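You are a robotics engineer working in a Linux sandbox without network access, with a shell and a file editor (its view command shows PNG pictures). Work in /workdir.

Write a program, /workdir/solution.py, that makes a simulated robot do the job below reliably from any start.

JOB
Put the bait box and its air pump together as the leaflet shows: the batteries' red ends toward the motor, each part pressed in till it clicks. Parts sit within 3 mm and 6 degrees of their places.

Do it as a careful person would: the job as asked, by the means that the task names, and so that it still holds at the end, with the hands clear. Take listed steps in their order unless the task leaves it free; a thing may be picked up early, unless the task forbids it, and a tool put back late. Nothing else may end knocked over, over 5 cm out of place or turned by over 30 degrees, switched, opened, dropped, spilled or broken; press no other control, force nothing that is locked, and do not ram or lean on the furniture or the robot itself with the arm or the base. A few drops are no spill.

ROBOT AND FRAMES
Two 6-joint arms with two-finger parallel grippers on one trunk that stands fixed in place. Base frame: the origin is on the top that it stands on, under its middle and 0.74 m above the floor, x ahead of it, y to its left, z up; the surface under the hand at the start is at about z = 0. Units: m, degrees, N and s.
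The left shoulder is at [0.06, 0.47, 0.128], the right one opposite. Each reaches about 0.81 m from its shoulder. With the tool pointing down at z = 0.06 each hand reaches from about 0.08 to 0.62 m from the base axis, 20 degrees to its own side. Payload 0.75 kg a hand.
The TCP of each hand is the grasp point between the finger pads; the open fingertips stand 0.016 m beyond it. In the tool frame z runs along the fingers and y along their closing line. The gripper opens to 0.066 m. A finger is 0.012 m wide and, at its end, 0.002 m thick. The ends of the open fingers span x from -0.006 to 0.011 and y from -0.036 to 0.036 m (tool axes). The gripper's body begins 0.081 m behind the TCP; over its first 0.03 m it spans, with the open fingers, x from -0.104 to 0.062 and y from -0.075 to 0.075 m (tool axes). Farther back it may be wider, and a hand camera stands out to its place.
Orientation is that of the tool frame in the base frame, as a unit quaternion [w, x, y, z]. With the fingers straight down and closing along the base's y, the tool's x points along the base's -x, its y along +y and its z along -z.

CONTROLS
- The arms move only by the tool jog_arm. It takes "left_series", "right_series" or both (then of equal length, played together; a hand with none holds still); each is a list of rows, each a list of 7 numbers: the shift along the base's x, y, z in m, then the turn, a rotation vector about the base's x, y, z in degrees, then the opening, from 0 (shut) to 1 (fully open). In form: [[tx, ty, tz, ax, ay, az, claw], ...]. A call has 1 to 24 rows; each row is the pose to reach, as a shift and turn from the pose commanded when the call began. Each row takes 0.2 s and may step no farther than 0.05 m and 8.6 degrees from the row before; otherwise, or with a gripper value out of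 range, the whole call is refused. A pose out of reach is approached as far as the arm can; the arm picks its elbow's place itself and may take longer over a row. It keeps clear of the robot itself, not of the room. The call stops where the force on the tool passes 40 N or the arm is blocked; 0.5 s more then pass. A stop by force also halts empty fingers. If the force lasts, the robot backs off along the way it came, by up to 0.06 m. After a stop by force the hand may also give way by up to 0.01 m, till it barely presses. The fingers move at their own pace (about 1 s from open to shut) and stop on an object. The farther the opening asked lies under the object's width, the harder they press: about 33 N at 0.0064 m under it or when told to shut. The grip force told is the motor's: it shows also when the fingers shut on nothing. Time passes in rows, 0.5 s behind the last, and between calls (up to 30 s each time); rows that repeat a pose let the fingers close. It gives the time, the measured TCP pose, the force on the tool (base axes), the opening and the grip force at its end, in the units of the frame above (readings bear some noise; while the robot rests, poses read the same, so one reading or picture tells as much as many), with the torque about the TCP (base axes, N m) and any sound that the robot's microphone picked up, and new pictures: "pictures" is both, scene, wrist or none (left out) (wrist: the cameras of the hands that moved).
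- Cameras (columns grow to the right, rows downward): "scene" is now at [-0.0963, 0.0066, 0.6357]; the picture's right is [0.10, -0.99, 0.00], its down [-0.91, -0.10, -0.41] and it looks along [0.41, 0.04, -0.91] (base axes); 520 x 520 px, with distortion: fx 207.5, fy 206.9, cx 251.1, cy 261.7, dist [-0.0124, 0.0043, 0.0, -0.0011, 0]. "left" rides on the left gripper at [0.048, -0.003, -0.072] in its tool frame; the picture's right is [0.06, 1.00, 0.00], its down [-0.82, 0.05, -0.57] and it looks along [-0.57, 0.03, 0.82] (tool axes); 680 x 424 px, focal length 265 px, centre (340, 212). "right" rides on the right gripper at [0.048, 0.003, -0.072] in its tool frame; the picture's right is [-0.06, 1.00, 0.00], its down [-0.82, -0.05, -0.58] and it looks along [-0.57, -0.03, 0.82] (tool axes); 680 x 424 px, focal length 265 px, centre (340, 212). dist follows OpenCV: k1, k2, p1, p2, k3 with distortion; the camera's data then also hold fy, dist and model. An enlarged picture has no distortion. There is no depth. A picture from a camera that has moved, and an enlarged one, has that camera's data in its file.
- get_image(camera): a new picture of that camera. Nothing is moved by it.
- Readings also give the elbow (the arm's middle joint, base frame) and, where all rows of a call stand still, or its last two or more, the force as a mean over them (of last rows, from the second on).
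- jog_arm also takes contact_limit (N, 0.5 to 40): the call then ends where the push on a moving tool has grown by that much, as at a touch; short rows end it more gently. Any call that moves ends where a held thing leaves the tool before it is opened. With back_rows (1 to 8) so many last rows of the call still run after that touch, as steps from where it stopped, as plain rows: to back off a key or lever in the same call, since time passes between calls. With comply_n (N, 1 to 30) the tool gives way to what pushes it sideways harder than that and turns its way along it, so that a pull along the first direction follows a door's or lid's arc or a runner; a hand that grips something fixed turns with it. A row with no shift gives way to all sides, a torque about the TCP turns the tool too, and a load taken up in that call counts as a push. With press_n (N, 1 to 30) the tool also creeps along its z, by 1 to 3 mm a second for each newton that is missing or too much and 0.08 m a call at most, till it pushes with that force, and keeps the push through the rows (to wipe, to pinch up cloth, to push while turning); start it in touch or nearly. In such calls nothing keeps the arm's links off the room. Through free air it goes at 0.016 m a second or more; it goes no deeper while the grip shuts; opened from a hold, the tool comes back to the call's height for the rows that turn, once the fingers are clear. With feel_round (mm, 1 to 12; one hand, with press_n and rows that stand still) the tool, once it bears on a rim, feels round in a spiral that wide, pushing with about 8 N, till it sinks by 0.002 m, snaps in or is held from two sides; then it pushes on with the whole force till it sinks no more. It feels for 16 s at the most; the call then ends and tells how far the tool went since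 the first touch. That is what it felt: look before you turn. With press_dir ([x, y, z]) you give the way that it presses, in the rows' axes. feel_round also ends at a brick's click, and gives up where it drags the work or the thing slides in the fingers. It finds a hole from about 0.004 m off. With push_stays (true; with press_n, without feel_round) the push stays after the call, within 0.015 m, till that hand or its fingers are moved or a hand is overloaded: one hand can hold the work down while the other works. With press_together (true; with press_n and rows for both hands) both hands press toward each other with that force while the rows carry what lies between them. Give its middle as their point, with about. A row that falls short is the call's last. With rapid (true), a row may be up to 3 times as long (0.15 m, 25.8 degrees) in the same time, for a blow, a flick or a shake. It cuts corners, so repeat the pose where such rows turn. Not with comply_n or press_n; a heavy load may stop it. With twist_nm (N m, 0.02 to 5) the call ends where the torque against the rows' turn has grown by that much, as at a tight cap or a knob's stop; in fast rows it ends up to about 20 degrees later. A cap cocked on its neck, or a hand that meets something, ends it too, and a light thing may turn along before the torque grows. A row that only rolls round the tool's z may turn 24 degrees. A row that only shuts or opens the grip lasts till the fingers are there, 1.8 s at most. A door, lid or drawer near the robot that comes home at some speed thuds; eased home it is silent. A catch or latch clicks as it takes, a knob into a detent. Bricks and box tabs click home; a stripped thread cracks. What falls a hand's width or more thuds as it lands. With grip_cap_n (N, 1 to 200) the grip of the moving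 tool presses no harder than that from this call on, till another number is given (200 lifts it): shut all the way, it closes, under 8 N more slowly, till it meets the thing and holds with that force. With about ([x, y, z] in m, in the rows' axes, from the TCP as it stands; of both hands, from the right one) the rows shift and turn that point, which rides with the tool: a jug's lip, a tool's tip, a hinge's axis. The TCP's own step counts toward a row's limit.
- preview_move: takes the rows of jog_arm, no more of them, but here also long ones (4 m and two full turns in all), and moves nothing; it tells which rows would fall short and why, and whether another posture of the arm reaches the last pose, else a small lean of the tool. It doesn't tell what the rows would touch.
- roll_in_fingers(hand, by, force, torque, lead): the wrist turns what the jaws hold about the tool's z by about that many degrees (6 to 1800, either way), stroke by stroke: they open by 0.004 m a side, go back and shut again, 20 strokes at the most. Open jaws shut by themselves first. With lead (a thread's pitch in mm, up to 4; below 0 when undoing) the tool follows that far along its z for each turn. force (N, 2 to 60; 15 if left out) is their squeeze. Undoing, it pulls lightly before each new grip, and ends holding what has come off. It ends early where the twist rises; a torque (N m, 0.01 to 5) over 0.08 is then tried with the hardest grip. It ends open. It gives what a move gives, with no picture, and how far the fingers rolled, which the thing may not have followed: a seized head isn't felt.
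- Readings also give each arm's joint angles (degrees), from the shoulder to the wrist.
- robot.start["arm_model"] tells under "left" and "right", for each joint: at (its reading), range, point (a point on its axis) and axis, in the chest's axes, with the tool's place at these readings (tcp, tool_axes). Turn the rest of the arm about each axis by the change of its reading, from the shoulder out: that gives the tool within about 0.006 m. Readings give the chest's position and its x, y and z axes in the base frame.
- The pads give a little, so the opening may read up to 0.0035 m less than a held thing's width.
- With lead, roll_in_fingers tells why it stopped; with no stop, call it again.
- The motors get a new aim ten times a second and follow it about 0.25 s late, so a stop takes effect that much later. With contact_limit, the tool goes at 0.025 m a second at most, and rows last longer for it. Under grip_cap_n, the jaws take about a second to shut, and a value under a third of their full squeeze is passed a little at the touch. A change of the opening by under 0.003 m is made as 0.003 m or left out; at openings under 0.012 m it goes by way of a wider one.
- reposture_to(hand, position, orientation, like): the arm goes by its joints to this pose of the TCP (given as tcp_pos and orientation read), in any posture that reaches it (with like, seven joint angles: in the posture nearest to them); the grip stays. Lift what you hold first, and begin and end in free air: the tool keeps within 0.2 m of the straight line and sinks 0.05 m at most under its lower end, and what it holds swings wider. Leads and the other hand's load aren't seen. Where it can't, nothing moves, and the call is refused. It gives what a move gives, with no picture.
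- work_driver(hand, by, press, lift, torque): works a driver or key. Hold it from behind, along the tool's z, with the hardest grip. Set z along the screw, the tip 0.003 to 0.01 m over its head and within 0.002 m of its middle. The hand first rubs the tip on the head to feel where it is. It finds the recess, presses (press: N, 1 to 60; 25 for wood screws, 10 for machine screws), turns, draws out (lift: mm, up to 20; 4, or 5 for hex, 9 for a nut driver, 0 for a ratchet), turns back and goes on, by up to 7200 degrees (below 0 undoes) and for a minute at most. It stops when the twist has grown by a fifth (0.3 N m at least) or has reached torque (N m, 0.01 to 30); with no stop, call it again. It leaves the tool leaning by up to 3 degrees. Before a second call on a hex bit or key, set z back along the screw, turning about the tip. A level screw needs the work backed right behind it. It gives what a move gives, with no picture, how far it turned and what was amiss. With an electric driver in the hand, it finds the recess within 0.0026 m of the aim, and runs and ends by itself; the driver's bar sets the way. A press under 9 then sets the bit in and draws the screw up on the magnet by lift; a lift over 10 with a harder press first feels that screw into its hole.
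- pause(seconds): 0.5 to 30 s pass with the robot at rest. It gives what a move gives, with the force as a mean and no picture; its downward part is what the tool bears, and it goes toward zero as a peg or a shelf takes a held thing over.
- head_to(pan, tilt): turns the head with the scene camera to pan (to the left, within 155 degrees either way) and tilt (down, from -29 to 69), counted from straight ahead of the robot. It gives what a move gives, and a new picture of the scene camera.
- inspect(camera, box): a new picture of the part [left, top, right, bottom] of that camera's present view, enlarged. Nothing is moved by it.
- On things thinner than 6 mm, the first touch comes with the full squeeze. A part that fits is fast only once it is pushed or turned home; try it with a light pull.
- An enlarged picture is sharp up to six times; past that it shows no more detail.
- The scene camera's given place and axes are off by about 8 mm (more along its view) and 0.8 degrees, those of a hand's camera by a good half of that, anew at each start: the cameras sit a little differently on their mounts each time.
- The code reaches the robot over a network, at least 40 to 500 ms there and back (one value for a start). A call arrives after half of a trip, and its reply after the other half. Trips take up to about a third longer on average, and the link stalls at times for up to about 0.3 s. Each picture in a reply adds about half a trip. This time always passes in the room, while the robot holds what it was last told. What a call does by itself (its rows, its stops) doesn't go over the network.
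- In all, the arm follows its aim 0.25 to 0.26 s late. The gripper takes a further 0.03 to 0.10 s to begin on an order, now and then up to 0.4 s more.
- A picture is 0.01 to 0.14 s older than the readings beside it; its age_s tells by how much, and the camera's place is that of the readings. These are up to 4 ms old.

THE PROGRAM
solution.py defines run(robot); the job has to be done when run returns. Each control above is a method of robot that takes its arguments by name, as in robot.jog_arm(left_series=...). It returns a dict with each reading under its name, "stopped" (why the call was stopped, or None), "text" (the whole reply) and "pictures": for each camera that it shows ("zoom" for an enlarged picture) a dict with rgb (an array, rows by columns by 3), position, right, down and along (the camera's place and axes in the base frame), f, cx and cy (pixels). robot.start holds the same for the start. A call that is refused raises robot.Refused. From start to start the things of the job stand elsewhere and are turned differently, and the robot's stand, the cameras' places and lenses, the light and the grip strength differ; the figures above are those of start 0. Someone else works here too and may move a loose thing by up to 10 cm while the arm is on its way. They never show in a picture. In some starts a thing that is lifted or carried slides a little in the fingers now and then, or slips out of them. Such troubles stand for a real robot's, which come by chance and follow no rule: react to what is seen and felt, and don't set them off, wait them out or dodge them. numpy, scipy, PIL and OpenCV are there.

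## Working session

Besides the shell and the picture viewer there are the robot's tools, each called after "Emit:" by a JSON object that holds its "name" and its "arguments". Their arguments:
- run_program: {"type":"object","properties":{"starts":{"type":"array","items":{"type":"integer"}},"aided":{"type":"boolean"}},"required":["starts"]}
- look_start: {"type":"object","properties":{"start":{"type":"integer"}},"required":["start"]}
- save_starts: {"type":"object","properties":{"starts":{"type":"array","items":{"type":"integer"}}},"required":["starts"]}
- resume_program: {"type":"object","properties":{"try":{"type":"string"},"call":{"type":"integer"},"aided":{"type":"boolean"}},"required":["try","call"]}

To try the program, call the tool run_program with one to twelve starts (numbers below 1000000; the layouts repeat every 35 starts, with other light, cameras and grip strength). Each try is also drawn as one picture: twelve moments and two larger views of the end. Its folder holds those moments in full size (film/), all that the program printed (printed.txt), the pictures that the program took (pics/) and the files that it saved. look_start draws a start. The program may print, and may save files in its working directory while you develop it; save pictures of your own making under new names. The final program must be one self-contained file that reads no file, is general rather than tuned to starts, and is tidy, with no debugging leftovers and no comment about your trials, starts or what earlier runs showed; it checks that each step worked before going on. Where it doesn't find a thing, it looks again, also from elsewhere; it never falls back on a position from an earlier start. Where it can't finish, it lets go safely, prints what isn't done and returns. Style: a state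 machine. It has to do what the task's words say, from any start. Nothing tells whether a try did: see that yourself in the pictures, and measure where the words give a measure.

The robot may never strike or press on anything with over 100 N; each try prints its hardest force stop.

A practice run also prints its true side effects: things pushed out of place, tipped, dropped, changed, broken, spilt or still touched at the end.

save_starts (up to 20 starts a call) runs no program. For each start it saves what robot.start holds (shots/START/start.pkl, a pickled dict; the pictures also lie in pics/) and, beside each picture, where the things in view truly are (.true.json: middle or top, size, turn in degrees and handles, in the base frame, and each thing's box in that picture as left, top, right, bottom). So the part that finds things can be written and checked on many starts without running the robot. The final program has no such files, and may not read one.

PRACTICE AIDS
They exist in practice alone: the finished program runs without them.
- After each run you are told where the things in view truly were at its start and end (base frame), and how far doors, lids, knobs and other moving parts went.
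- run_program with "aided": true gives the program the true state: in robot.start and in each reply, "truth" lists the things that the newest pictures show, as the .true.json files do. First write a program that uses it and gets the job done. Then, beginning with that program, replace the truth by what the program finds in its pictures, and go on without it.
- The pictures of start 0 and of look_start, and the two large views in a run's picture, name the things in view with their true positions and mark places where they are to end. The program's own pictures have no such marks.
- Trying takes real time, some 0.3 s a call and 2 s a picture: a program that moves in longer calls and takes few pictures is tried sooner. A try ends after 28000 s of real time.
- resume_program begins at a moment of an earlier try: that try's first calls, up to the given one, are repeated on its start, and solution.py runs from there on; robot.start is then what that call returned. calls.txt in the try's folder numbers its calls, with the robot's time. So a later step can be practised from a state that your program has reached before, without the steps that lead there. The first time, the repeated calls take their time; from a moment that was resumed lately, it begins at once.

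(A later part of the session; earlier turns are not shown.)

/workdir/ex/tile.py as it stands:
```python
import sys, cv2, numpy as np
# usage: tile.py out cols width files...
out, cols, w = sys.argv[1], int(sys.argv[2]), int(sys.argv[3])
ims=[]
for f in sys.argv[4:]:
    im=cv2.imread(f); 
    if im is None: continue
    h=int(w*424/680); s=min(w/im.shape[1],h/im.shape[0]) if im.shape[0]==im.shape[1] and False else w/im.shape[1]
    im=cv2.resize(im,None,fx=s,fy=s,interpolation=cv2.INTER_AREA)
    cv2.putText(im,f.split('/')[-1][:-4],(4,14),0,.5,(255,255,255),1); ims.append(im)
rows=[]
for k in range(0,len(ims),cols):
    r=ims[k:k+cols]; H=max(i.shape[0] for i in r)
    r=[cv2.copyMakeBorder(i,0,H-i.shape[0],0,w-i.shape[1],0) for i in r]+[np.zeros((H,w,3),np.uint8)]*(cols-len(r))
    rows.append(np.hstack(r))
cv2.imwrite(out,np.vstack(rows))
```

```bash
cd /workdir && cp -r src src_bak_036 && n=$(grep -n "== TAKE pipe" runs/036_start185/log.txt | head -1 | cut -d: -f1); tail -n +$n runs/036_start185/log.txt | grep -v "^    push" | sed 's/box [0-9.]*\/[^;]*; //; s/ cove [^;]*;//; s/ batt [^;]*;//g' | cut -c1-190 | head -150
```

```text
== TAKE pipe right call 429 t 563 
  hold 6 from [ 436 -175    9]/[ -2   1 -80] to [153 -71  23]/[  0   0 -86] seat
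  look 135 right: lid 0.94/68 d0.3,0.0 x0; pipe 0.88/176 d1.8,0.8 x3
  look 136 scene: pipe 1.00/202 d0.8,0.0 x0
  look 137 scene: pipe 1.00/202 d0.8,0.1 x0
  look 138 right: pipe 0.94/188 d1.2,0.1 x0
  settle 1 [-8.6 -1.2 15.5 -0.1 -0.2  0.1] -> [ 1.   0.1  0.4  0.4 -0.4  0.1]
  settle 7 [-8.1 -1.5 18.1  0.4 -0.4  0.1] -> [ 0.2 -0.4  1.5 -0.  -0.1 -0.1]
  look 139 scene: pipe 0.92/223 d4.6,1.5 x0
  look 140 right: pipe 0.61/92 d1.1,0.5 x0
== CARRY pipe right call 452 t 598 
  look 141 right: lid 1.00/184 d0.8,0.1 x0; NO-pipe 0.58/88 d6.4,2.4 x0
  look 142 scene: lid 0.99/555 d0.1,0.0 x0; cove 0.98/372 d0.8,0.2 x0
  refit pipe False [ 23.   15.4  -0.4   6.5 -10.1  -0.1]
  look 143 right: 
  refit pipe False [0. 0. 0. 0. 0. 0.]
  look 144 scene: 
  TROUBLE the pipe is not seen in the hand
== RECOVER pipe right call 456 t 604 
== CARRY pipe right call 457 t 609 
  look 145 right: lid 1.00/292 d1.6,0.2 x3; pump 1.00/92 d0.2,0.0 x0; pipe 0.76/88 d4.6,0.7 x0
  look 146 scene: lid 0.98/589 d0.1,0.0 x0; cove 1.00/372 d1.0,0.1 x0
  misfit [ 0.2 -1.5 93.3] [ 0.7  0.3 -0.7] in hand [ -0.4   3.4  -1.7 -12.7  -5.8   0.4] w 0.0129
== INSERT pipe right call 461 t 610 
  settle 1 [-2.2 -0.3 10.3  0.3 -0.7 -0.7] -> [0.1 0.6 1.3 0.2 0.4 0.2]
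  look 147 right: lid 0.99/292 d1.4,0.2 x10; pump 0.97/128 d0.4,0.2 x1; pipe 0.90/104 d0.6,0.1 x0
  look 148 scene: lid 0.97/591 d0.1,0.0 x0; cove 0.98/372 d1.4,0.1 x0
  misfit [-0.5  1.6 83.6] [-0.5  0.2  0.1] in hand [ -0.4   3.4  -1.2 -12.5  -5.8   0.4] w 0.0129
  settle 7 [0.7 0.6 8.6 0.1 0.5 0.1] -> [-0.3 -0.   0.1 -0.2  0.2  0.1]
  look 149 right: lid 1.00/272 d0.6,0.1 x0; pump 1.00/120 d0.4,0.1 x1; pipe 0.82/108 d1.7,0.7 x0
  look 150 scene: lid 0.96/568 d0.1,0.0 x0; cove 0.99/369 d1.2,0.1 x0
  misfit [ 1.   6.1 58.1] [ 0.6 -0.5 -0.2] in hand [ -0.3   3.3  -1.9 -12.6  -5.1   0.4] w 0.0129
== INSERT pipe right call 485 t 639 dodge [ 0.13 -0.04  0.1 ]
  settle 2 [ 5.  -1.   0.  -0.7 -0.6 -0. ] -> [ 0.7  0.4  1.9  0.2 -0.1 -0.3]
  look 151 right: lid 1.00/284 d0.4,0.1 x0; pump 0.91/120 d0.4,0.2 x1; NO-pipe 0.55/64 d1.2,0.4 x0
  look 152 scene: lid 0.96/574 d0.0,0.0 x0; cove 1.00/379 d1.4,0.1 x0
  refit pipe False [0. 0. 0. 0. 0. 0.]
  look 153 right: 
  refit pipe True [-21.9 -14.3   7.2  -6.    7.9  -0.5]
  look 154 scene: pipe 0.78/90 d2.7,1.3 x0
  misfit [ 0.3 -1.6 75.5] [-8.2 -5.4 -0.7] in hand [-0.9  6.7  1.  -4.2  0.2  1.1] w 0.0129
  settle 3 [-2.7 -0.6 -0.  -5.9  7.8 -0.8] -> [-0.1 -0.1 -2.  -0.1 -0.1 -0. ]
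  look 155 right: NO-pipe 0.39/52 d1.2,2.3 x1; lid 0.98/244 d0.4,0.0 x0; NO-pump 0.47/28 d0.0,0.0 x0; cove 1.00/204 d0.4,0.1 x0
  look 156 scene: lid 1.00/544 d0.2,0.0 x0; cove 0.99/372 d1.1,0.1 x0
  refit pipe False [0. 0. 0. 0. 0. 0.]
  look 157 right: 
  refit pipe False [0. 0. 0. 0. 0. 0.]
  look 158 scene: 
  misfit [ 1.4  1.3 62.7] [-0.1  0.  -0.4] in hand [-0.9  6.7  1.  -4.2  0.2  1.1] w 0.0129
== INSERT pipe right call 504 t 662 dodge [-0.21 -0.3  -0.11]
  settle 1 [ 0.5 -1.1  0.   0.1 -0.1 -0.2] -> [-0.9 -0.3 -0.5 -0.3  0.3  0. ]
  look 159 right: lid 1.00/244 d0.2,0.1 x0; NO-pump 0.47/28 d0.1,0.0 x0; NO-pipe 0.56/56 d32.8,11.7 x5
  look 160 scene: lid 0.99/555 d0.1,0.0 x0; cove 0.99/376 d1.4,0.1 x0
  refit pipe False [0. 0. 0. 0. 0. 0.]
  look 161 right: 
  refit pipe False [0. 0. 0. 0. 0. 0.]
  look 162 scene: 
  TROUBLE the pipe is not seen in the hand
== RECOVER pipe right call 507 t 663 
== CARRY pipe right call 508 t 667 
  look 163 right: lid 1.00/244 d0.2,0.1 x0; NO-pump 0.43/24 d0.1,0.0 x0; cove 0.82/168 d0.3,0.0 x0
  look 164 scene: lid 0.99/583 d0.2,0.0 x0; pump 1.00/40 d0.2,0.0 x0; cove 0.98/366 d1.2,0.1 x0
  refit pipe False [0. 0. 0. 0. 0. 0.]
  look 165 right: 
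  refit pipe False [0. 0. 0. 0. 0. 0.]
  look 166 scene: 
  TROUBLE the pipe is not seen in the hand
== RECOVER pipe right call 512 t 669 
== CARRY pipe right call 513 t 672 
  look 167 right: lid 0.98/240 d0.1,0.0 x0; NO-pump 0.46/24 d0.0,0.0 x0; cove 0.82/168 d0.1,0.0 x0
  look 168 scene: lid 0.99/580 d0.2,0.0 x0; pump 1.00/43 d0.3,0.0 x0; cove 0.98/366 d1.2,0.0 x0
  refit pipe False [0. 0. 0. 0. 0. 0.]
  look 169 right: 
  refit pipe False [0. 0. 0. 0. 0. 0.]
  look 170 scene: 
  TROUBLE the pipe is not seen in the hand
== RECOVER pipe right call 517 t 674 
== CARRY pipe right call 518 t 678 
  look 171 right: lid 0.93/224 d0.3,0.1 x0; NO-pump 0.38/20 d0.2,0.0 x0; NO-pipe 0.53/72 d53.0,19.8 x5
  look 172 scene: lid 1.00/586 d0.2,0.0 x0; pump 1.00/43 d0.3,0.0 x0; cove 1.00/371 d1.3,0.0 x0
  refit pipe False [0. 0. 0. 0. 0. 0.]
  look 173 right: 
  refit pipe False [0. 0. 0. 0. 0. 0.]
  look 174 scene: 
  TROUBLE the pipe is not seen in the hand
== RECOVER pipe right call 522 t 680 
== SET_DOWN pipe right call 522 t 680 
  look 175 right: lid 0.96/356 d1.2,0.3 x3; pump 0.88/180 d0.5,0.1 x2; pipe 0.90/140 d2.8,0.8 x1
  look 176 scene: lid 1.00/225 d3.6,0.1 x5; pipe 0.83/50 d3.3,0.3 x26
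  TRUTH bait box [173  -8  43] y-87 t0; bait box lid [173  -8  97] y-87 t0; air pump [211  -6 120] y-87 t0; battery [211 -12 115] y-86 t167; battery [208  43 115] y-86 t1; battery cover [210
== CHOOSE pipe right call 571 t 734 
== SEARCH pipe right call 571 t 734 
  locate pipe False 1.3s
  look 177 right: 
  look 178 scene: lid 0.98/708 d0.5,0.2 x7; pump 0.84/108 d1.1,0.1 x1; cove 0.94/360 d2.1,0.1 x3
  look 179 scene: lid 1.00/156 d0.1,0.1 x0; plug 0.97/236 d1.1,0.0 x0
  look 180 scene: NO-lid 0.97/280 d1.1,0.1 x3; pump 0.85/92 d0.6,0.1 x0
  locate pipe False 1.2s
  look 181 scene: 
  locate pipe False 0.3s
  look 182 scene: 
  locate pipe False 1.1s
  look 183 scene: 
  look 184 left: lid 1.00/224 d0.8,0.2 x1; plug 0.98/176 d0.6,0.0 x0
  locate pipe False 0.1s
  look 185 left: 
  look 186 left: lid 0.96/608 d2.2,0.2 x2; pump 0.83/100 d0.4,0.1 x0; cove 0.96/368 d1.6,0.2 x6
  locate pipe False 0.1s
  look 187 left: 
  look 188 left: plug 1.00/176 d0.3,0.0 x0
  locate pipe False 0.4s
  look 189 left: 
  look 190 left: lid 1.00/56 d1.1,0.1 x0
  locate pipe False 0.1s
  look 191 left: 
  look 192 left: lid 0.97/480 d1.8,0.2 x4; pump 0.81/84 d0.4,0.0 x0; plug 1.00/120 d0.5,0.0 x0
  locate pipe False 0.8s
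  look 193 left: 
  look 194 left: lid 0.99/700 d1.5,0.1 x2; pump 0.96/108 d0.3,0.0 x0; cove 0.95/364 d2.0,0.4 x14
  locate pipe False 0.7s
  look 195 left: 
  look 196 left: lid 1.00/464 d1.4,0.2 x3; pump 0.87/52 d0.2,0.0 x0; cove 0.91/244 d0.9,0.2 x3
  locate pipe False 0.2s
  look 197 left: 
  look 198 left: plug 1.00/128 d0.6,0.0 x0
  locate pipe False 0.6s
  look 199 left: 
  look 200 right: lid 0.75/208 d0.5,0.1 x0; pump 0.80/32 d0.2,0.0 x0
  locate pipe False 0.6s
  look 201 right: 
  look 202 right: lid 0.98/444 d0.7,0.1 x1; pump 0.83/76 d0.7,0.1 x0; plug 0.95/236 d0.9,0.1 x0
  locate pipe False 0.1s
  look 203 right: 
  look 204 right: 
  locate pipe False 0.1s
  look 205 right: 
  look 206 right: lid 1.00/76 d0.2,0.0 x0; plug 0.92/220 d2.4,0.3 x4
  locate pipe False 0.1s
  look 207 right: 
  look 208 right: lid 1.00/100 d1.0,0.0 x0; plug 0.90/212 d0.3,0.0 x0
  locate pipe False 1.2s
  look 209 right: 
  look 210 right: lid 1.00/504 d1.4,0.1 x1; NO-pump 0.51/72 d0.2,0.0 x0; plug 0.98/236 d0.8,0.0 x0
  locate pipe False 0.9s
  look 211 right: 
  look 212 right: lid 0.98/368 d0.5,0.1 x0; pump 0.60/120 d0.6,0.1 x0; cove 0.85/116 d0.4,0.2 x1
  locate pipe False 1.9s
  look 213 right: 
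  look 214 right: 
  locate pipe False 0.3s
```

```bash
cd /workdir/runs/036_start185 && python3 ../../ex/tile.py ../../v/a.png 3 660 o138.jpg o140.jpg o141.jpg o145.jpg o149.jpg o151.jpg o155.jpg o163.jpg o175.jpg && python3 ../../ex/tile.py ../../v/b.png 3 600 o139.jpg o142.jpg o150.jpg o154.jpg o176.jpg o178.jpg
```

```text
(no output)
```

View /workdir/v/a.png

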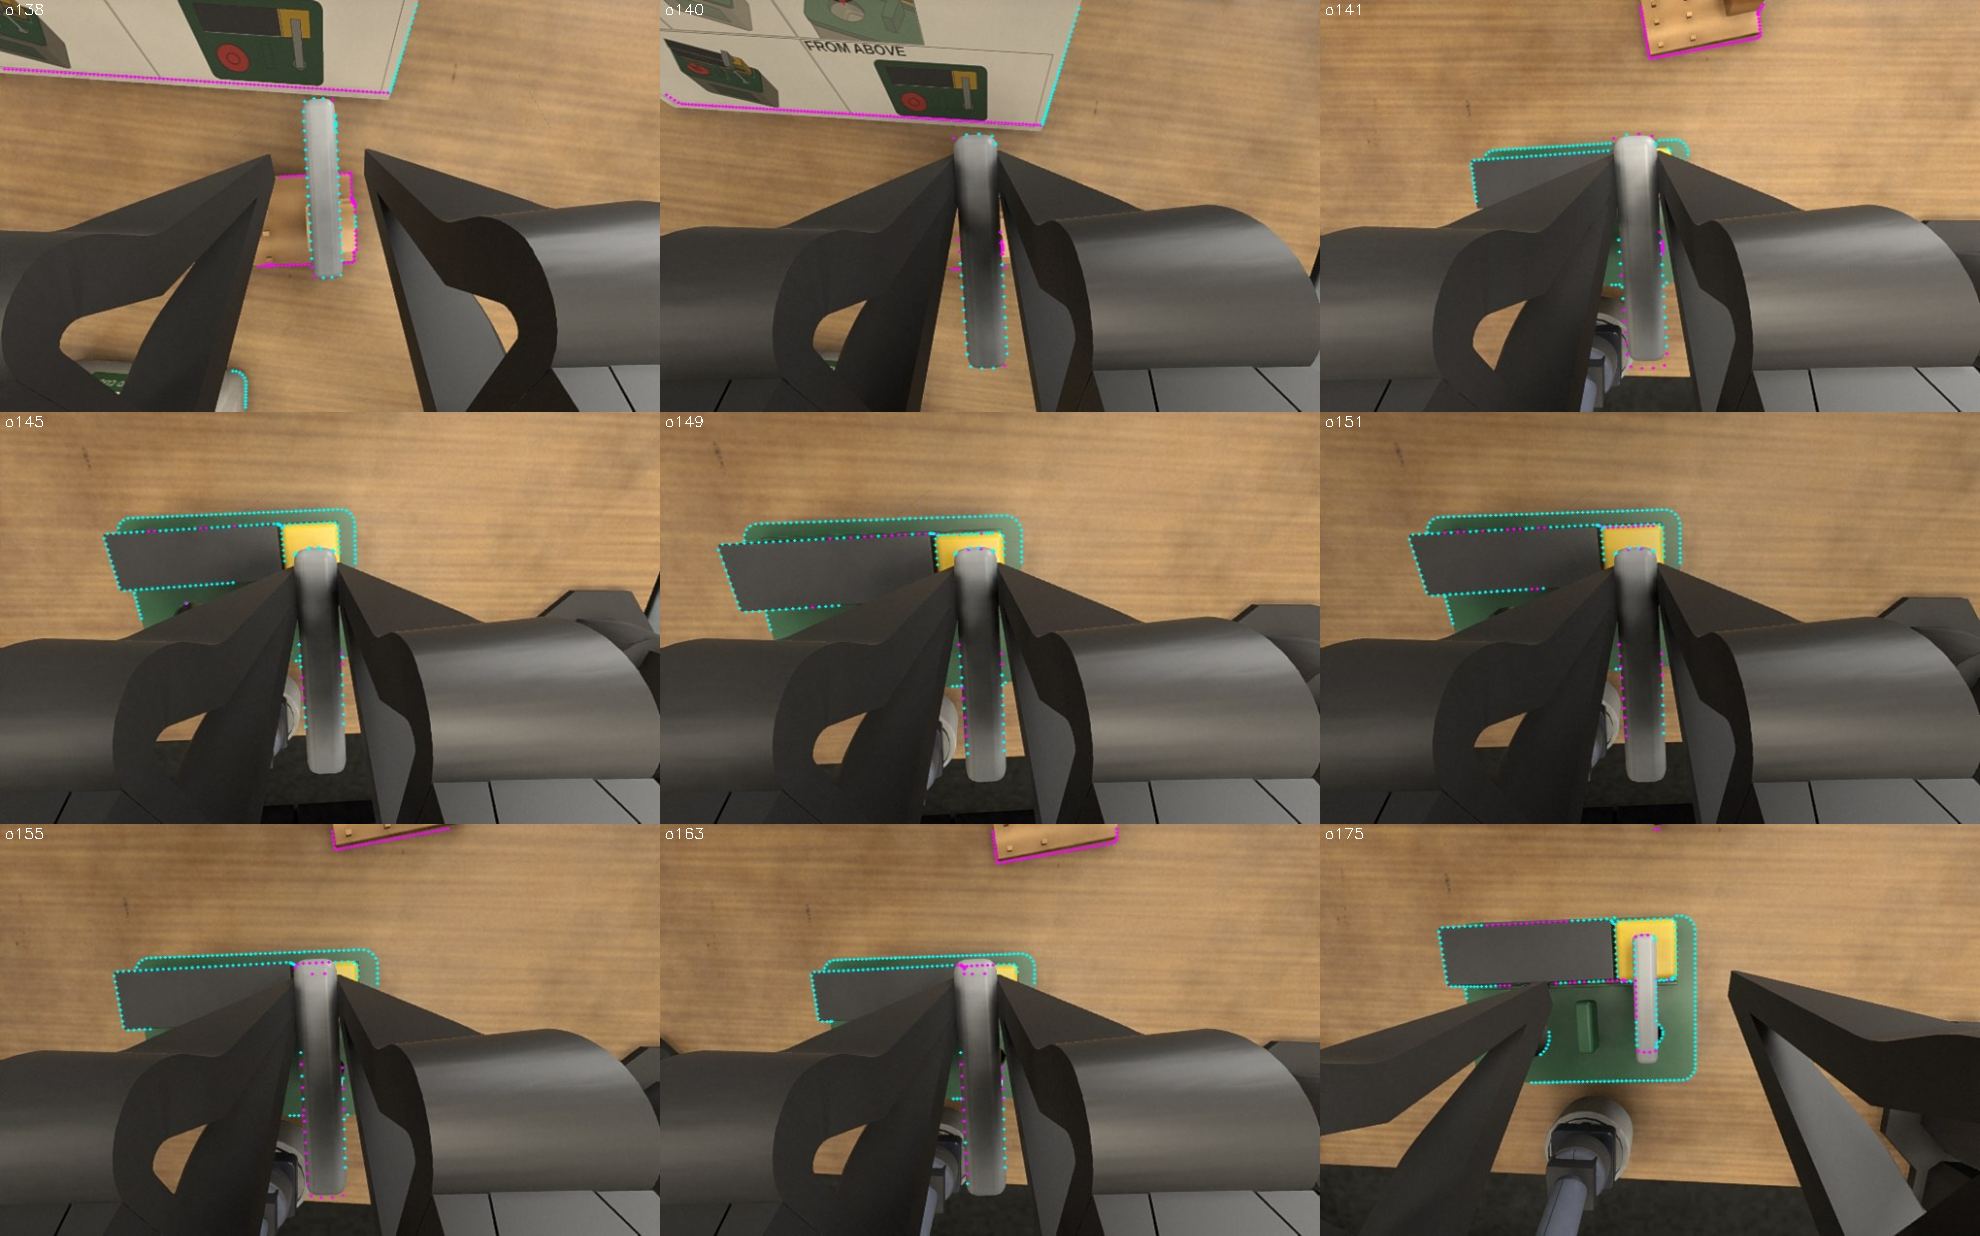

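View /workdir/v/b.png

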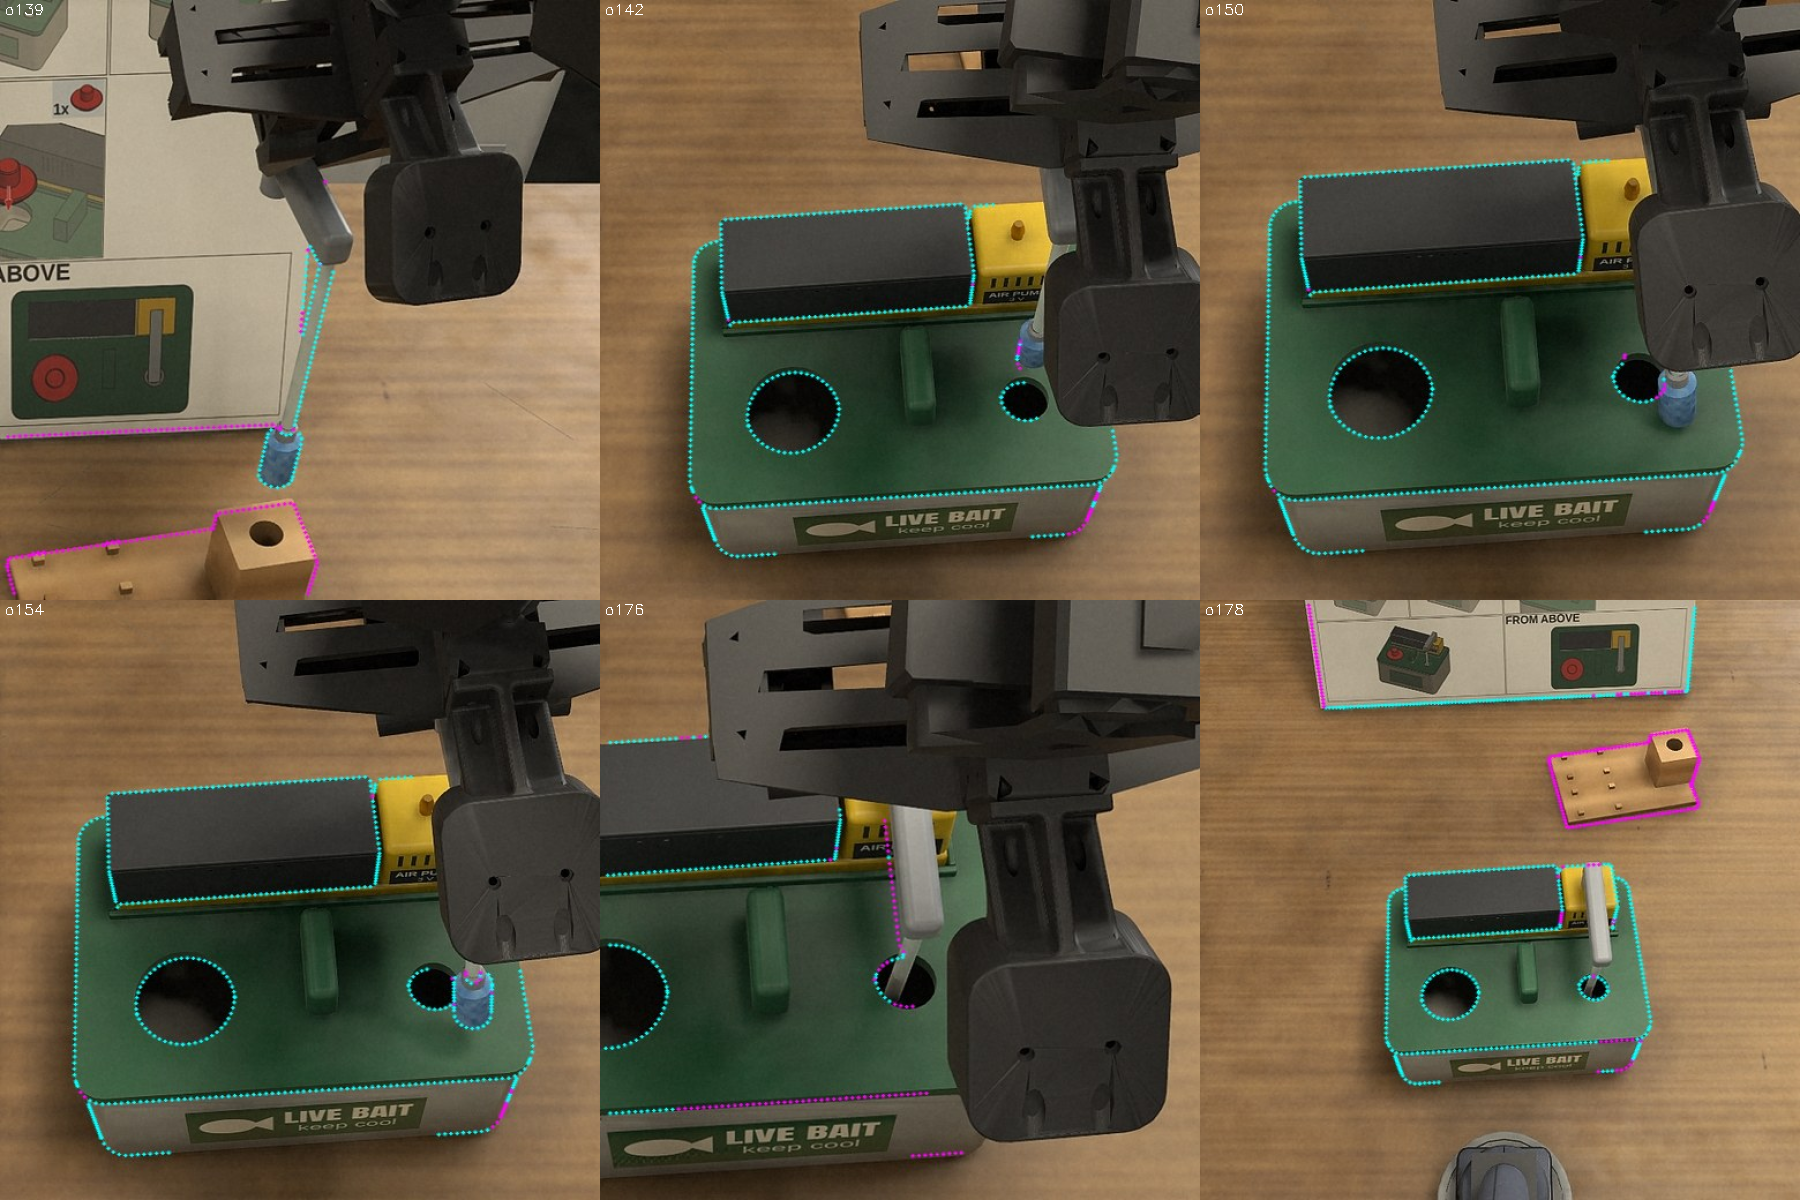

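```bash
cd /workdir; ls; wc -l src/*.py; cat mk.sh
```

```text
ex
lay.py
mk.sh
mont.py
pics
runs
shots
sol_032_clean.py
solution.py
src
src_bak_018
src_bak_019
src_bak_020
src_bak_021
src_bak_023
src_bak_025
src_bak_026
src_bak_029
src_bak_032
src_bak_036
start0
v
    88 src/a_geom.py
   165 src/b_shape.py
    72 src/c_parts.py
   252 src/d_vision.py
   155 src/e_kin.py
   240 src/f_arm.py
   297 src/g_plan.py
   184 src/h_find.py
   266 src/i_cell.py
   449 src/j_job.py
  2168 total
#!/bin/bash
# usage: mk.sh [extra files]  -> solution.py from src plus extras
cat src/*.py "$@" > solution.py && python3 -c "import ast;ast.parse(open('solution.py').read())" && wc -l solution.py
```

```bash
cd /workdir; cat src/j_job.py
```

```text
# ---------------------------------------------------------------- the job as a state machine

State = Enum('State', 'SURVEY CHOOSE SEARCH TAKE CARRY SET_DOWN INSERT PUSH CHECK PRESS RECOVER FINISH DONE')

# The narrow passages on a part's way in: the height over its seat to aim from, and the height to feed it down to.
PASSAGES = {'lid': [(11, 2)], 'pump': [(8, 1)], 'battery': [(24, 14)], 'cover': [(38, 28), (24, 14)],
            'pipe': [(75, 58), (16, 5)], 'plug': [(12, 3)]}
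THROUGH = 2.5 * MM
# How far over its seat a part may stand, and how far it may lean, when only the click is wanting.
PROUD = {'lid': (4, 5), 'pump': (3, 5), 'battery': (9, 5), 'cover': (4, 5), 'pipe': (6, 9), 'plug': (4, 5)}
# Along x and y and about z: how far a seat may be from where it is seen, and the play that a part has in it.
BIAS, WINDOW = np.array([1.2 * MM, 1.2 * MM, 0.6 * DEG]), np.array([1 * MM, 1 * MM, 1 * DEG])
GENTLE, FIRM = 6, 34
CATCHES_PER_HOLD, PRESSES_PER_HOLD = 7, 2
# How often a state may be tried for one part before the job is given up.
PATIENCE = {State.SEARCH: 8, State.CHOOSE: 30, State.TAKE: 16, State.INSERT: 50, State.PRESS: 8}


def misfit(part, frame):
    """How a part stands to a frame, in that frame's axes: the shift of its pivot, and its turn."""
    relative = inverse(frame) @ part.frame
    rotation = turn_vector(relative[:3, :3]) * {'battery': 1 - X, 'plug': 1 - Z}.get(part.name, 1)
    return carry(relative, part.pivot) - part.pivot, rotation


def best_dodge(catches):
    """The offset from the seat as seen that is likeliest to let a part in, given the offsets at which it has caught."""
    biases = np.random.default_rng(len(catches)).normal(size=(1000, 3)) * BIAS

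    def chances(offsets):
        return np.exp(-0.5 * norm((np.array(offsets)[:, None] - biases) / WINDOW) ** 2)

    return biases[(chances(biases) @ (1 - 0.9 * chances(catches)).prod(0)).argmax()]


class Job:
    """Each state is a method that does one piece of the work, checks it and names the next state."""

    def __init__(self, robot):
        self.cell = Cell(robot)
        self.rig = self.cell.rig
        self.visits, self.trouble = Counter(), None
        self.part = self.arm = self.hold = self.goal = self.lid_seat = None
        self.box_moves, self.presses, self.mishaps, self.clicks, self.catches = 0, 0, 0, 0, []

    def run(self):
        state = State.SURVEY
        while state is not State.DONE and self.mishaps < 12:
            self.visits[state] += 1
            if state in PATIENCE and any(self.visits[tried] > limit for tried, limit in PATIENCE.items()):
                state = State.FINISH
            try:
                state = getattr(self, state.name.lower())()
            except (Trouble, ValueError, cv2.error) as trouble:
                self.trouble, self.mishaps, state = trouble, self.mishaps + 1, State.RECOVER
        left = ', '.join(part.name for name in SEATS for part in self.cell.named(name) if not part.seated)
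        print(f'Not clicked in: {left}. Last trouble: {self.trouble}.' if left else 'All parts are clicked in.')

    # ------------------------------------------------------------ what the states share

    @property
    def parent(self):
        return self.cell.seat_of(self.part)

    @property
    def target(self):
        """Where the part in work is to go: its seat as that now stands, or a place on the table."""
        return self.goal if self.part.seat is None else self.parent.frame @ self.part.seat

    @property
    def height(self):
        return misfit(self.part, self.target)[0][2]

    def effort_as_held(self, frames, bodies=()):
        """The cost of bringing the part to just over each of these poses, in the hold that it really has."""
        hold = replace(self.hold, frame=inverse(self.part.place))
        return effort([self.arm], [hold], pose(GRAZE * Z) @ np.array(frames), bodies).ravel()

    def over_target(self, rise):
        """The tool's pose that holds the part so high over its target, and aside of where it has caught."""
        x, y, yaw = best_dodge(self.catches) if self.catches else (0, 0, 0)
        aside = pose(self.part.pivot + (x, y, 0), turn(yaw * Z)) @ pose(-self.part.pivot)
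        return shifted(self.target @ aside, rise * Z) @ inverse(self.part.place)

    @property
    def clicked(self):
        return self.rig.clicks > self.clicks

    @property
    def onward(self):
        """The state that takes the work up again after a break in it."""
        if self.arm and self.arm.load:
            return State.CARRY
        unjudged = self.part and self.part.parent and self.part.root.found and not self.part.seated
        return State.CHECK if unjudged else State.CHOOSE

    def gripping(self, margin):
        return abs(self.arm.read('grip_width') - self.hold.width) < min(margin, 0.7 * self.hold.width)

    def watch(self):
        """Measure the held part and what is to take it; tells if that is where it was thought to be.

        Where the hand hides the part from both cameras, the width of the grip has to vouch for it.
        """
        cell = self.cell
        for _ in range(2):
            verdicts = cell.look(self.arm, self.part, cell.box)
            if not verdicts[self.part] and (self.part.doubted or not self.gripping(3 * MM)):
                raise Trouble(f'the {self.part.name} is not seen in the hand')
            seen = verdicts[self.parent], verdicts[cell.marker(cell.box)]
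            if True in seen or False not in seen:
                return True
            cell.box.loosen(16 * JOSTLED)
        return False

    def feed(self, rise, force, beyond):
        clicked = self.arm.sink(self.over_target(rise), force, beyond)
        self.cell.box.loosen(JOSTLED)
        self.part.loosen(SLIDING)
        if clicked:
            self.part.put(self.arm.tool, self.target, LET_GO)
        else:
            self.watch()
        return clicked

    def in_mouth(self):
        (shift, rotation), (height, lean) = misfit(self.part, self.target), PROUD[self.part.name]
        return norm(shift[:2]) < 3 * MM and shift[2] < height * MM and norm(rotation) < lean * DEG

    def note_catch(self):
        """Keep in mind where the part has caught on an edge; after many catches, give up this hold."""
        shift, rotation = misfit(self.part, self.target)
        self.catches.append((*shift[:2], rotation[2]))
        self.trouble = f'the {self.part.name} caught on an edge'
        if len(self.catches) >= CATCHES_PER_HOLD:
            self.arm.shunned.append((self.target @ self.hold.frame, 3))
            raise Trouble(self.trouble)

    def draw_back(self, above=None):
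        """Raise the part till all of it is over a passage, by default the last one."""
        above = above or PASSAGES[self.part.name][-1][0] * MM
        rise = max(above - self.height, 0) + 0.004 + 0.06 * norm(misfit(self.part, self.target)[1][:2])
        self.arm.move(shifted(self.arm.tool.frame, rise * Z), pace=0.005)
        self.part.loosen(SLIDING)

    def let_go(self, parent):
        arm, part = self.arm, self.part
        part.put(parent, part.frame, LET_GO)
        arm.load = None
        arm.grip(self.hold.width + 0.012)
        arm.withdraw()
        arm.grip(OPEN)

    def lift_clear(self):
        """Raise the load straight up till it is clear of everything."""
        arm, rises = self.arm, np.arange(0, 0.11, 0.01)
        gaps = clearance(arm.load.body.shell() + rises[:, None, None] * Z, 0, self.cell.bodies(arm.load), ample=0.02)
        arm.move(shifted(arm.tool.frame, rises[gaps.argmax()] * Z), pace=0.008)

    def aim_at_table(self):
        """Make the nearest place where the hand can lay the part down its target."""
        part, bodies = self.part, self.cell.bodies(self.part)
        places, tolls = free_places(part.name, bodies, *RELAY_GRID)
        costs = self.effort_as_held(places) + tolls + 5 * norm(places[:, :3, 3] - part.frame[:3, 3])
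        nearest = np.argsort(costs)[:40]
        costs = costs[nearest] + self.effort_as_held(places[nearest], bodies)
        if np.isinf(costs.min(initial=np.inf)):
            raise Trouble(f'there is no place to lay the {part.name} down')
        part.seat, self.goal, self.catches = None, places[nearest[costs.argmin()]], []

    def free_seats(self, part):
        """The seats that a part may go to; one that already lies in a seat keeps it."""
        if part.parent and part.seat is not None:
            return [part.seat]
        if part is self.cell.lid:
            return [self.lid_seat]
        taken = [other.seat[:3, 3] for other in self.cell.named(part.name) if other.seated]
        return [seat for slot in SEATS[part.name][1] for seat in slot
                if all(norm(seat[:3, 3] - spot) > MM for spot in taken)]

    def begin(self, part, transfer, seat):
        self.part, self.arm, self.hold, self.goal = part, transfer.arm, transfer.hold, transfer.goal
        part.seat, self.catches, self.presses, self.mishaps = seat, [], 0, 0
        if not part.parent:
            self.clicks = self.rig.clicks
        return State.TAKE

    # ------------------------------------------------------------ the states

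    def survey(self):
        """Find everything, and learn the errors of the arms and the cameras."""
        self.cell.make_way()
        self.rig.turn_head(0, 58)
        self.cell.locate_leaflet()
        self.cell.scan()
        for arm in self.rig.arms:
            self.cell.calibrate(arm)
        self.cell.locate_leaflet()
        return State.SEARCH if self.cell.missing() else State.CHOOSE

    def search(self):
        """Look for what is missing: from where the hand is, from above with the arms away, then from elsewhere."""
        cell = self.cell
        for arm in cell.abroad:
            cell.discover(self.rig.hand_view(arm))
        if cell.missing():
            cell.make_way()
            cell.scan()
        for arm in self.rig.arms:
            if cell.missing() and not arm.load:
                cell.comb(arm)
        if cell.missing():
            self.trouble = f'the {cell.missing()[0].name} is not found'
        return self.onward

    def choose(self):
        """Pick the next part in the leaflet's order, and the arm, the hold and the goal for it."""
        cell, box, arms = self.cell, self.cell.box, self.rig.arms
        name = next((name for name in SEATS if not all(part.seated for part in cell.named(name))), None)
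        if name is None:
            return State.FINISH
        for thing in cell.parts:
            marker = cell.marker(thing)
            in_doubt = thing.found and marker.doubted and not thing.parent
            if in_doubt and cell.study(cell.overhead(thing))[marker] is False:
                thing.found = False
                return State.SEARCH
        parts = [part for part in cell.named(name) if not part.seated and part.root.found]
        if not parts or not box.found:
            return State.SEARCH
        if name == 'lid':
            loose = [part.body for kind in SEATS for part in cell.named(kind) if part.found]
            transfer, self.lid_seat = best_site(arms, box.frame, loose, cell.bodies(*cell.parts), self.box_moves < 2)
            if transfer.arm and not cell.lid.parent:
                self.box_moves += 1
                return self.begin(box, transfer, None)
        parts = [part for part in parts if part.parent] or parts
        free = self.free_seats(parts[0])
        goals = [cell.seat_of(parts[0]).frame @ seat for seat in free]
        options = {part: next_transfer(arms, name, part.frame, goals, cell.bodies(part)) for part in parts}
        part, transfer = min(options.items(), key=lambda option: option[1].cost)
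        if not transfer.arm:
            self.trouble = f'no hand can bring the {name} to its place'
            cell.lose(part)
            return State.SEARCH
        seat = next((seat for seat, goal in zip(free, goals) if goal is transfer.goal), None)
        return self.begin(part, transfer, seat)

    def take(self):
        """Close in on the part under the hand camera's eye, grip it and lift it."""
        cell, arm, part, hold = self.cell, self.arm, self.part, self.hold
        planned = part.frame

        def grasp(back=0.0):
            return part.frame @ hold.frame @ pose(-back * Z)

        def still_there():
            if cell.look(arm, part)[part] is False:
                cell.lose(part)
            shift, rotation = misfit(part, planned)
            return part.root.found and norm(shift) < 0.02 and norm(rotation) < 15 * DEG

        cell.make_way(arm)
        cell.travel(arm, grasp(0.07), then=grasp())
        if not still_there():
            return State.CHOOSE
        arm.grip(hold.opening)
        arm.move(grasp(0.034))
        if not still_there():
            raise Trouble(f'the {part.name} has moved')
        arm.shunned.append((grasp(), 2))
        arm.settle(grasp(0.02), sideways=1.5 * MM, angle=1 * DEG)
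        arm.settle(grasp(), sideways=1 * MM, upright=1.5 * MM, angle=1 * DEG)
        arm.grip(0)
        if not self.gripping(5 * MM):
            part.doubted = True
            raise Trouble(f'the fingers missed the {part.name}')
        if cell.stand.parent is part:
            cell.stand.put(None, cell.stand.frame, EXACT)
            cell.stand.found = True
        in_seat = part.parent and part.seat is not None
        part.put(arm.tool, part.frame, GRIPPED)
        arm.load = part
        if in_seat:
            self.draw_back()
            return State.INSERT
        upward = part.frame[:3, 2] if part is cell.pipe and part.frame[2, 2] > 0.9 else Z
        arm.move(shifted(arm.tool.frame, hold.lift * upward), pace=0.01)
        part.loosen(SLIDING)
        cell.look(arm, part)
        return State.CARRY

    def carry(self):
        """Bring the part over its target; if the hold it really has won't do there, over a free place instead."""
        cell, arm, part = self.cell, self.arm, self.part
        if part.seat is not None and not cell.box.found:
            return State.SEARCH
        if (self.mishaps > 1 or len(self.catches) >= CATCHES_PER_HOLD
                or np.isinf(self.effort_as_held([self.target], cell.bodies(part))[0])):
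            with suppress(Trouble):
                self.aim_at_table()
        cell.make_way(arm)
        cell.travel(arm, self.over_target(self.hold.lift + 0.015), then=self.over_target(0))
        if part.seat is None:
            return State.SET_DOWN
        cell.box.found = self.watch()
        return State.INSERT if cell.box.found else State.SEARCH

    def set_down(self):
        """Lower the part till the table bears it; by feel alone if it can't be seen in the hand."""
        cell, arm, part = self.cell, self.arm, self.part
        seen = self.mishaps < 3 and cell.look(arm, part)[part]
        if seen:
            arm.settle(self.over_target(0.008), sideways=1.5 * MM, angle=1 * DEG)
        if self.mishaps < 7:
            arm.sink(self.over_target(0), GENTLE, beyond=(6 if seen else 25) * MM)
        self.let_go(None)
        part.put(None, nudged(self.goal, difference(part.frame, self.goal) * (1, 1, 0, 0, 0, 1)), LAID_DOWN)
        if not cell.look(arm, part)[part]:
            cell.lose(part)
        return State.CHOOSE

    def insert(self):
        """Feed the part gently through the next narrow passage."""
        arm, part = self.arm, self.part
        ahead = [passage for passage in np.array(PASSAGES[part.name]) * MM if self.height > passage[1] + THROUGH]
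        if not ahead:
            return State.PUSH
        above, through = ahead[0]
        arm.settle(self.over_target(np.clip(self.height, above, above + 0.008)), sideways=1 * MM)
        if not self.watch():
            raise Trouble('the box is not where it was')
        arm.settle(self.over_target(above), sideways=0.5 * MM)
        if self.feed(through, GENTLE, 0):
            self.let_go(self.parent)
            return State.CHECK
        shift, rotation = misfit(part, self.target)
        if shift[2] > through + THROUGH or norm(shift[:2]) > 4 * MM or norm(rotation[:2]) > 4.5 * DEG:
            self.note_catch()
            self.draw_back(above)
        return State.INSERT

    def push(self):
        """Push the part home in the grip; let go once it is in its seat's mouth.

        A pipe that is held by its tube would twist: it is left on the nozzle, to be taken anew by its bar.
        """
        if self.part is self.cell.pipe and norm(self.hold.frame[:2, 3] - self.part.pivot[:2]) > 0.03:
            self.feed(1.5 * MM, GENTLE, 0)
            self.presses = PRESSES_PER_HOLD
        else:
            self.feed(0, FIRM, 6 * MM)
        if not self.in_mouth():
            self.note_catch()
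            self.draw_back()
            return State.INSERT
        self.let_go(self.parent)
        return State.CHECK

    def check(self):
        """Judge the part that was let go: it has to have clicked, and to be seen in its place.

        A part that has clicked is fast: it may be pressed, but taking it again would lift the box.
        """
        cell, part = self.cell, self.part
        if self.clicked:
            part.put(self.parent, self.target, CLICKED)
        verdicts = cell.look(self.arm, part, cell.box)
        if not verdicts[part]:
            cell.make_way()
            verdicts = cell.look(self.arm, part, cell.box)
        if verdicts[part] is False:
            cell.lose(cell.box if verdicts[cell.marker(cell.box)] is False else part)
            return State.SEARCH
        shift, rotation = misfit(part, self.target)
        if not (self.clicked and norm(shift) < 3 * MM and norm(rotation) < 6 * DEG):
            self.trouble = f'the {part.name} did not go home'
            if self.presses < PRESSES_PER_HOLD and (self.clicked or self.in_mouth()):
                return State.PRESS
            if not self.clicked:
                return State.CHOOSE
            print(f'The {part.name} has clicked in, but seems to sit askew.')
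        part.seated, self.visits = True, Counter()
        return State.CHOOSE

    def press(self):
        """Push the part home with the fingertips, which bear more than a grip does."""
        cell, part, arms, choices = self.cell, self.part, self.rig.arms, PRESSES[self.part.name]
        self.presses += 1
        costs = effort(arms, choices, [self.target], cell.bodies(part))
        push = cheapest(arms, choices, costs + [[[arm is not self.arm]] for arm in arms], [self.target])
        if not push.arm:
            return State.CHECK
        arm = self.arm = push.arm

        def spot(rise):
            return shifted(self.target @ push.hold.frame, (self.height + rise) * Z)

        cell.make_way(arm)
        cell.travel(arm, spot(0.05), then=spot(0))
        if cell.look(arm, part)[part] is False:
            return State.CHECK
        arm.grip(push.hold.opening)
        arm.settle(spot(0.02), sideways=1.5 * MM)
        arm.settle(spot(0.006), sideways=1 * MM)
        arm.sink(spot(0), FIRM, beyond=0.01)
        arm.move(spot(0.06))
        arm.grip(OPEN)
        cell.box.loosen(JOSTLED)
        part.loosen(LET_GO)
        return State.CHECK

    def recover(self):
        """Get the hand clear after a mishap, and find out what it still holds."""
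        arm = self.arm
        if arm is None:
            return State.SURVEY
        if arm.load and not self.gripping(8 * MM):
            self.cell.lose(arm.load)
            arm.load = None
        if arm.load and self.clicked:
            self.let_go(self.parent)
            return State.CHECK
        if arm.load and self.mishaps > 4:
            self.part.seat, self.goal, self.catches = None, shifted(self.part.frame, -self.part.frame[2, 3] * Z), []
            return State.SET_DOWN
        if arm.load:
            self.lift_clear()
            return State.CARRY
        if arm.read('gripper_force') > 5:
            arm.grip(arm.read('grip_width') + 0.012)
        if arm.tool.frame[2, 3] < 0.2:
            arm.withdraw()
        arm.grip(OPEN)
        return State.SEARCH if self.cell.missing() else self.onward

    def finish(self):
        """Lay down whatever is still held, and take the hands away."""
        if self.arm and self.arm.load:
            self.aim_at_table()
            return State.CARRY
        self.cell.make_way()
        return State.DONE


def run(robot):
    Job(robot).run()
```

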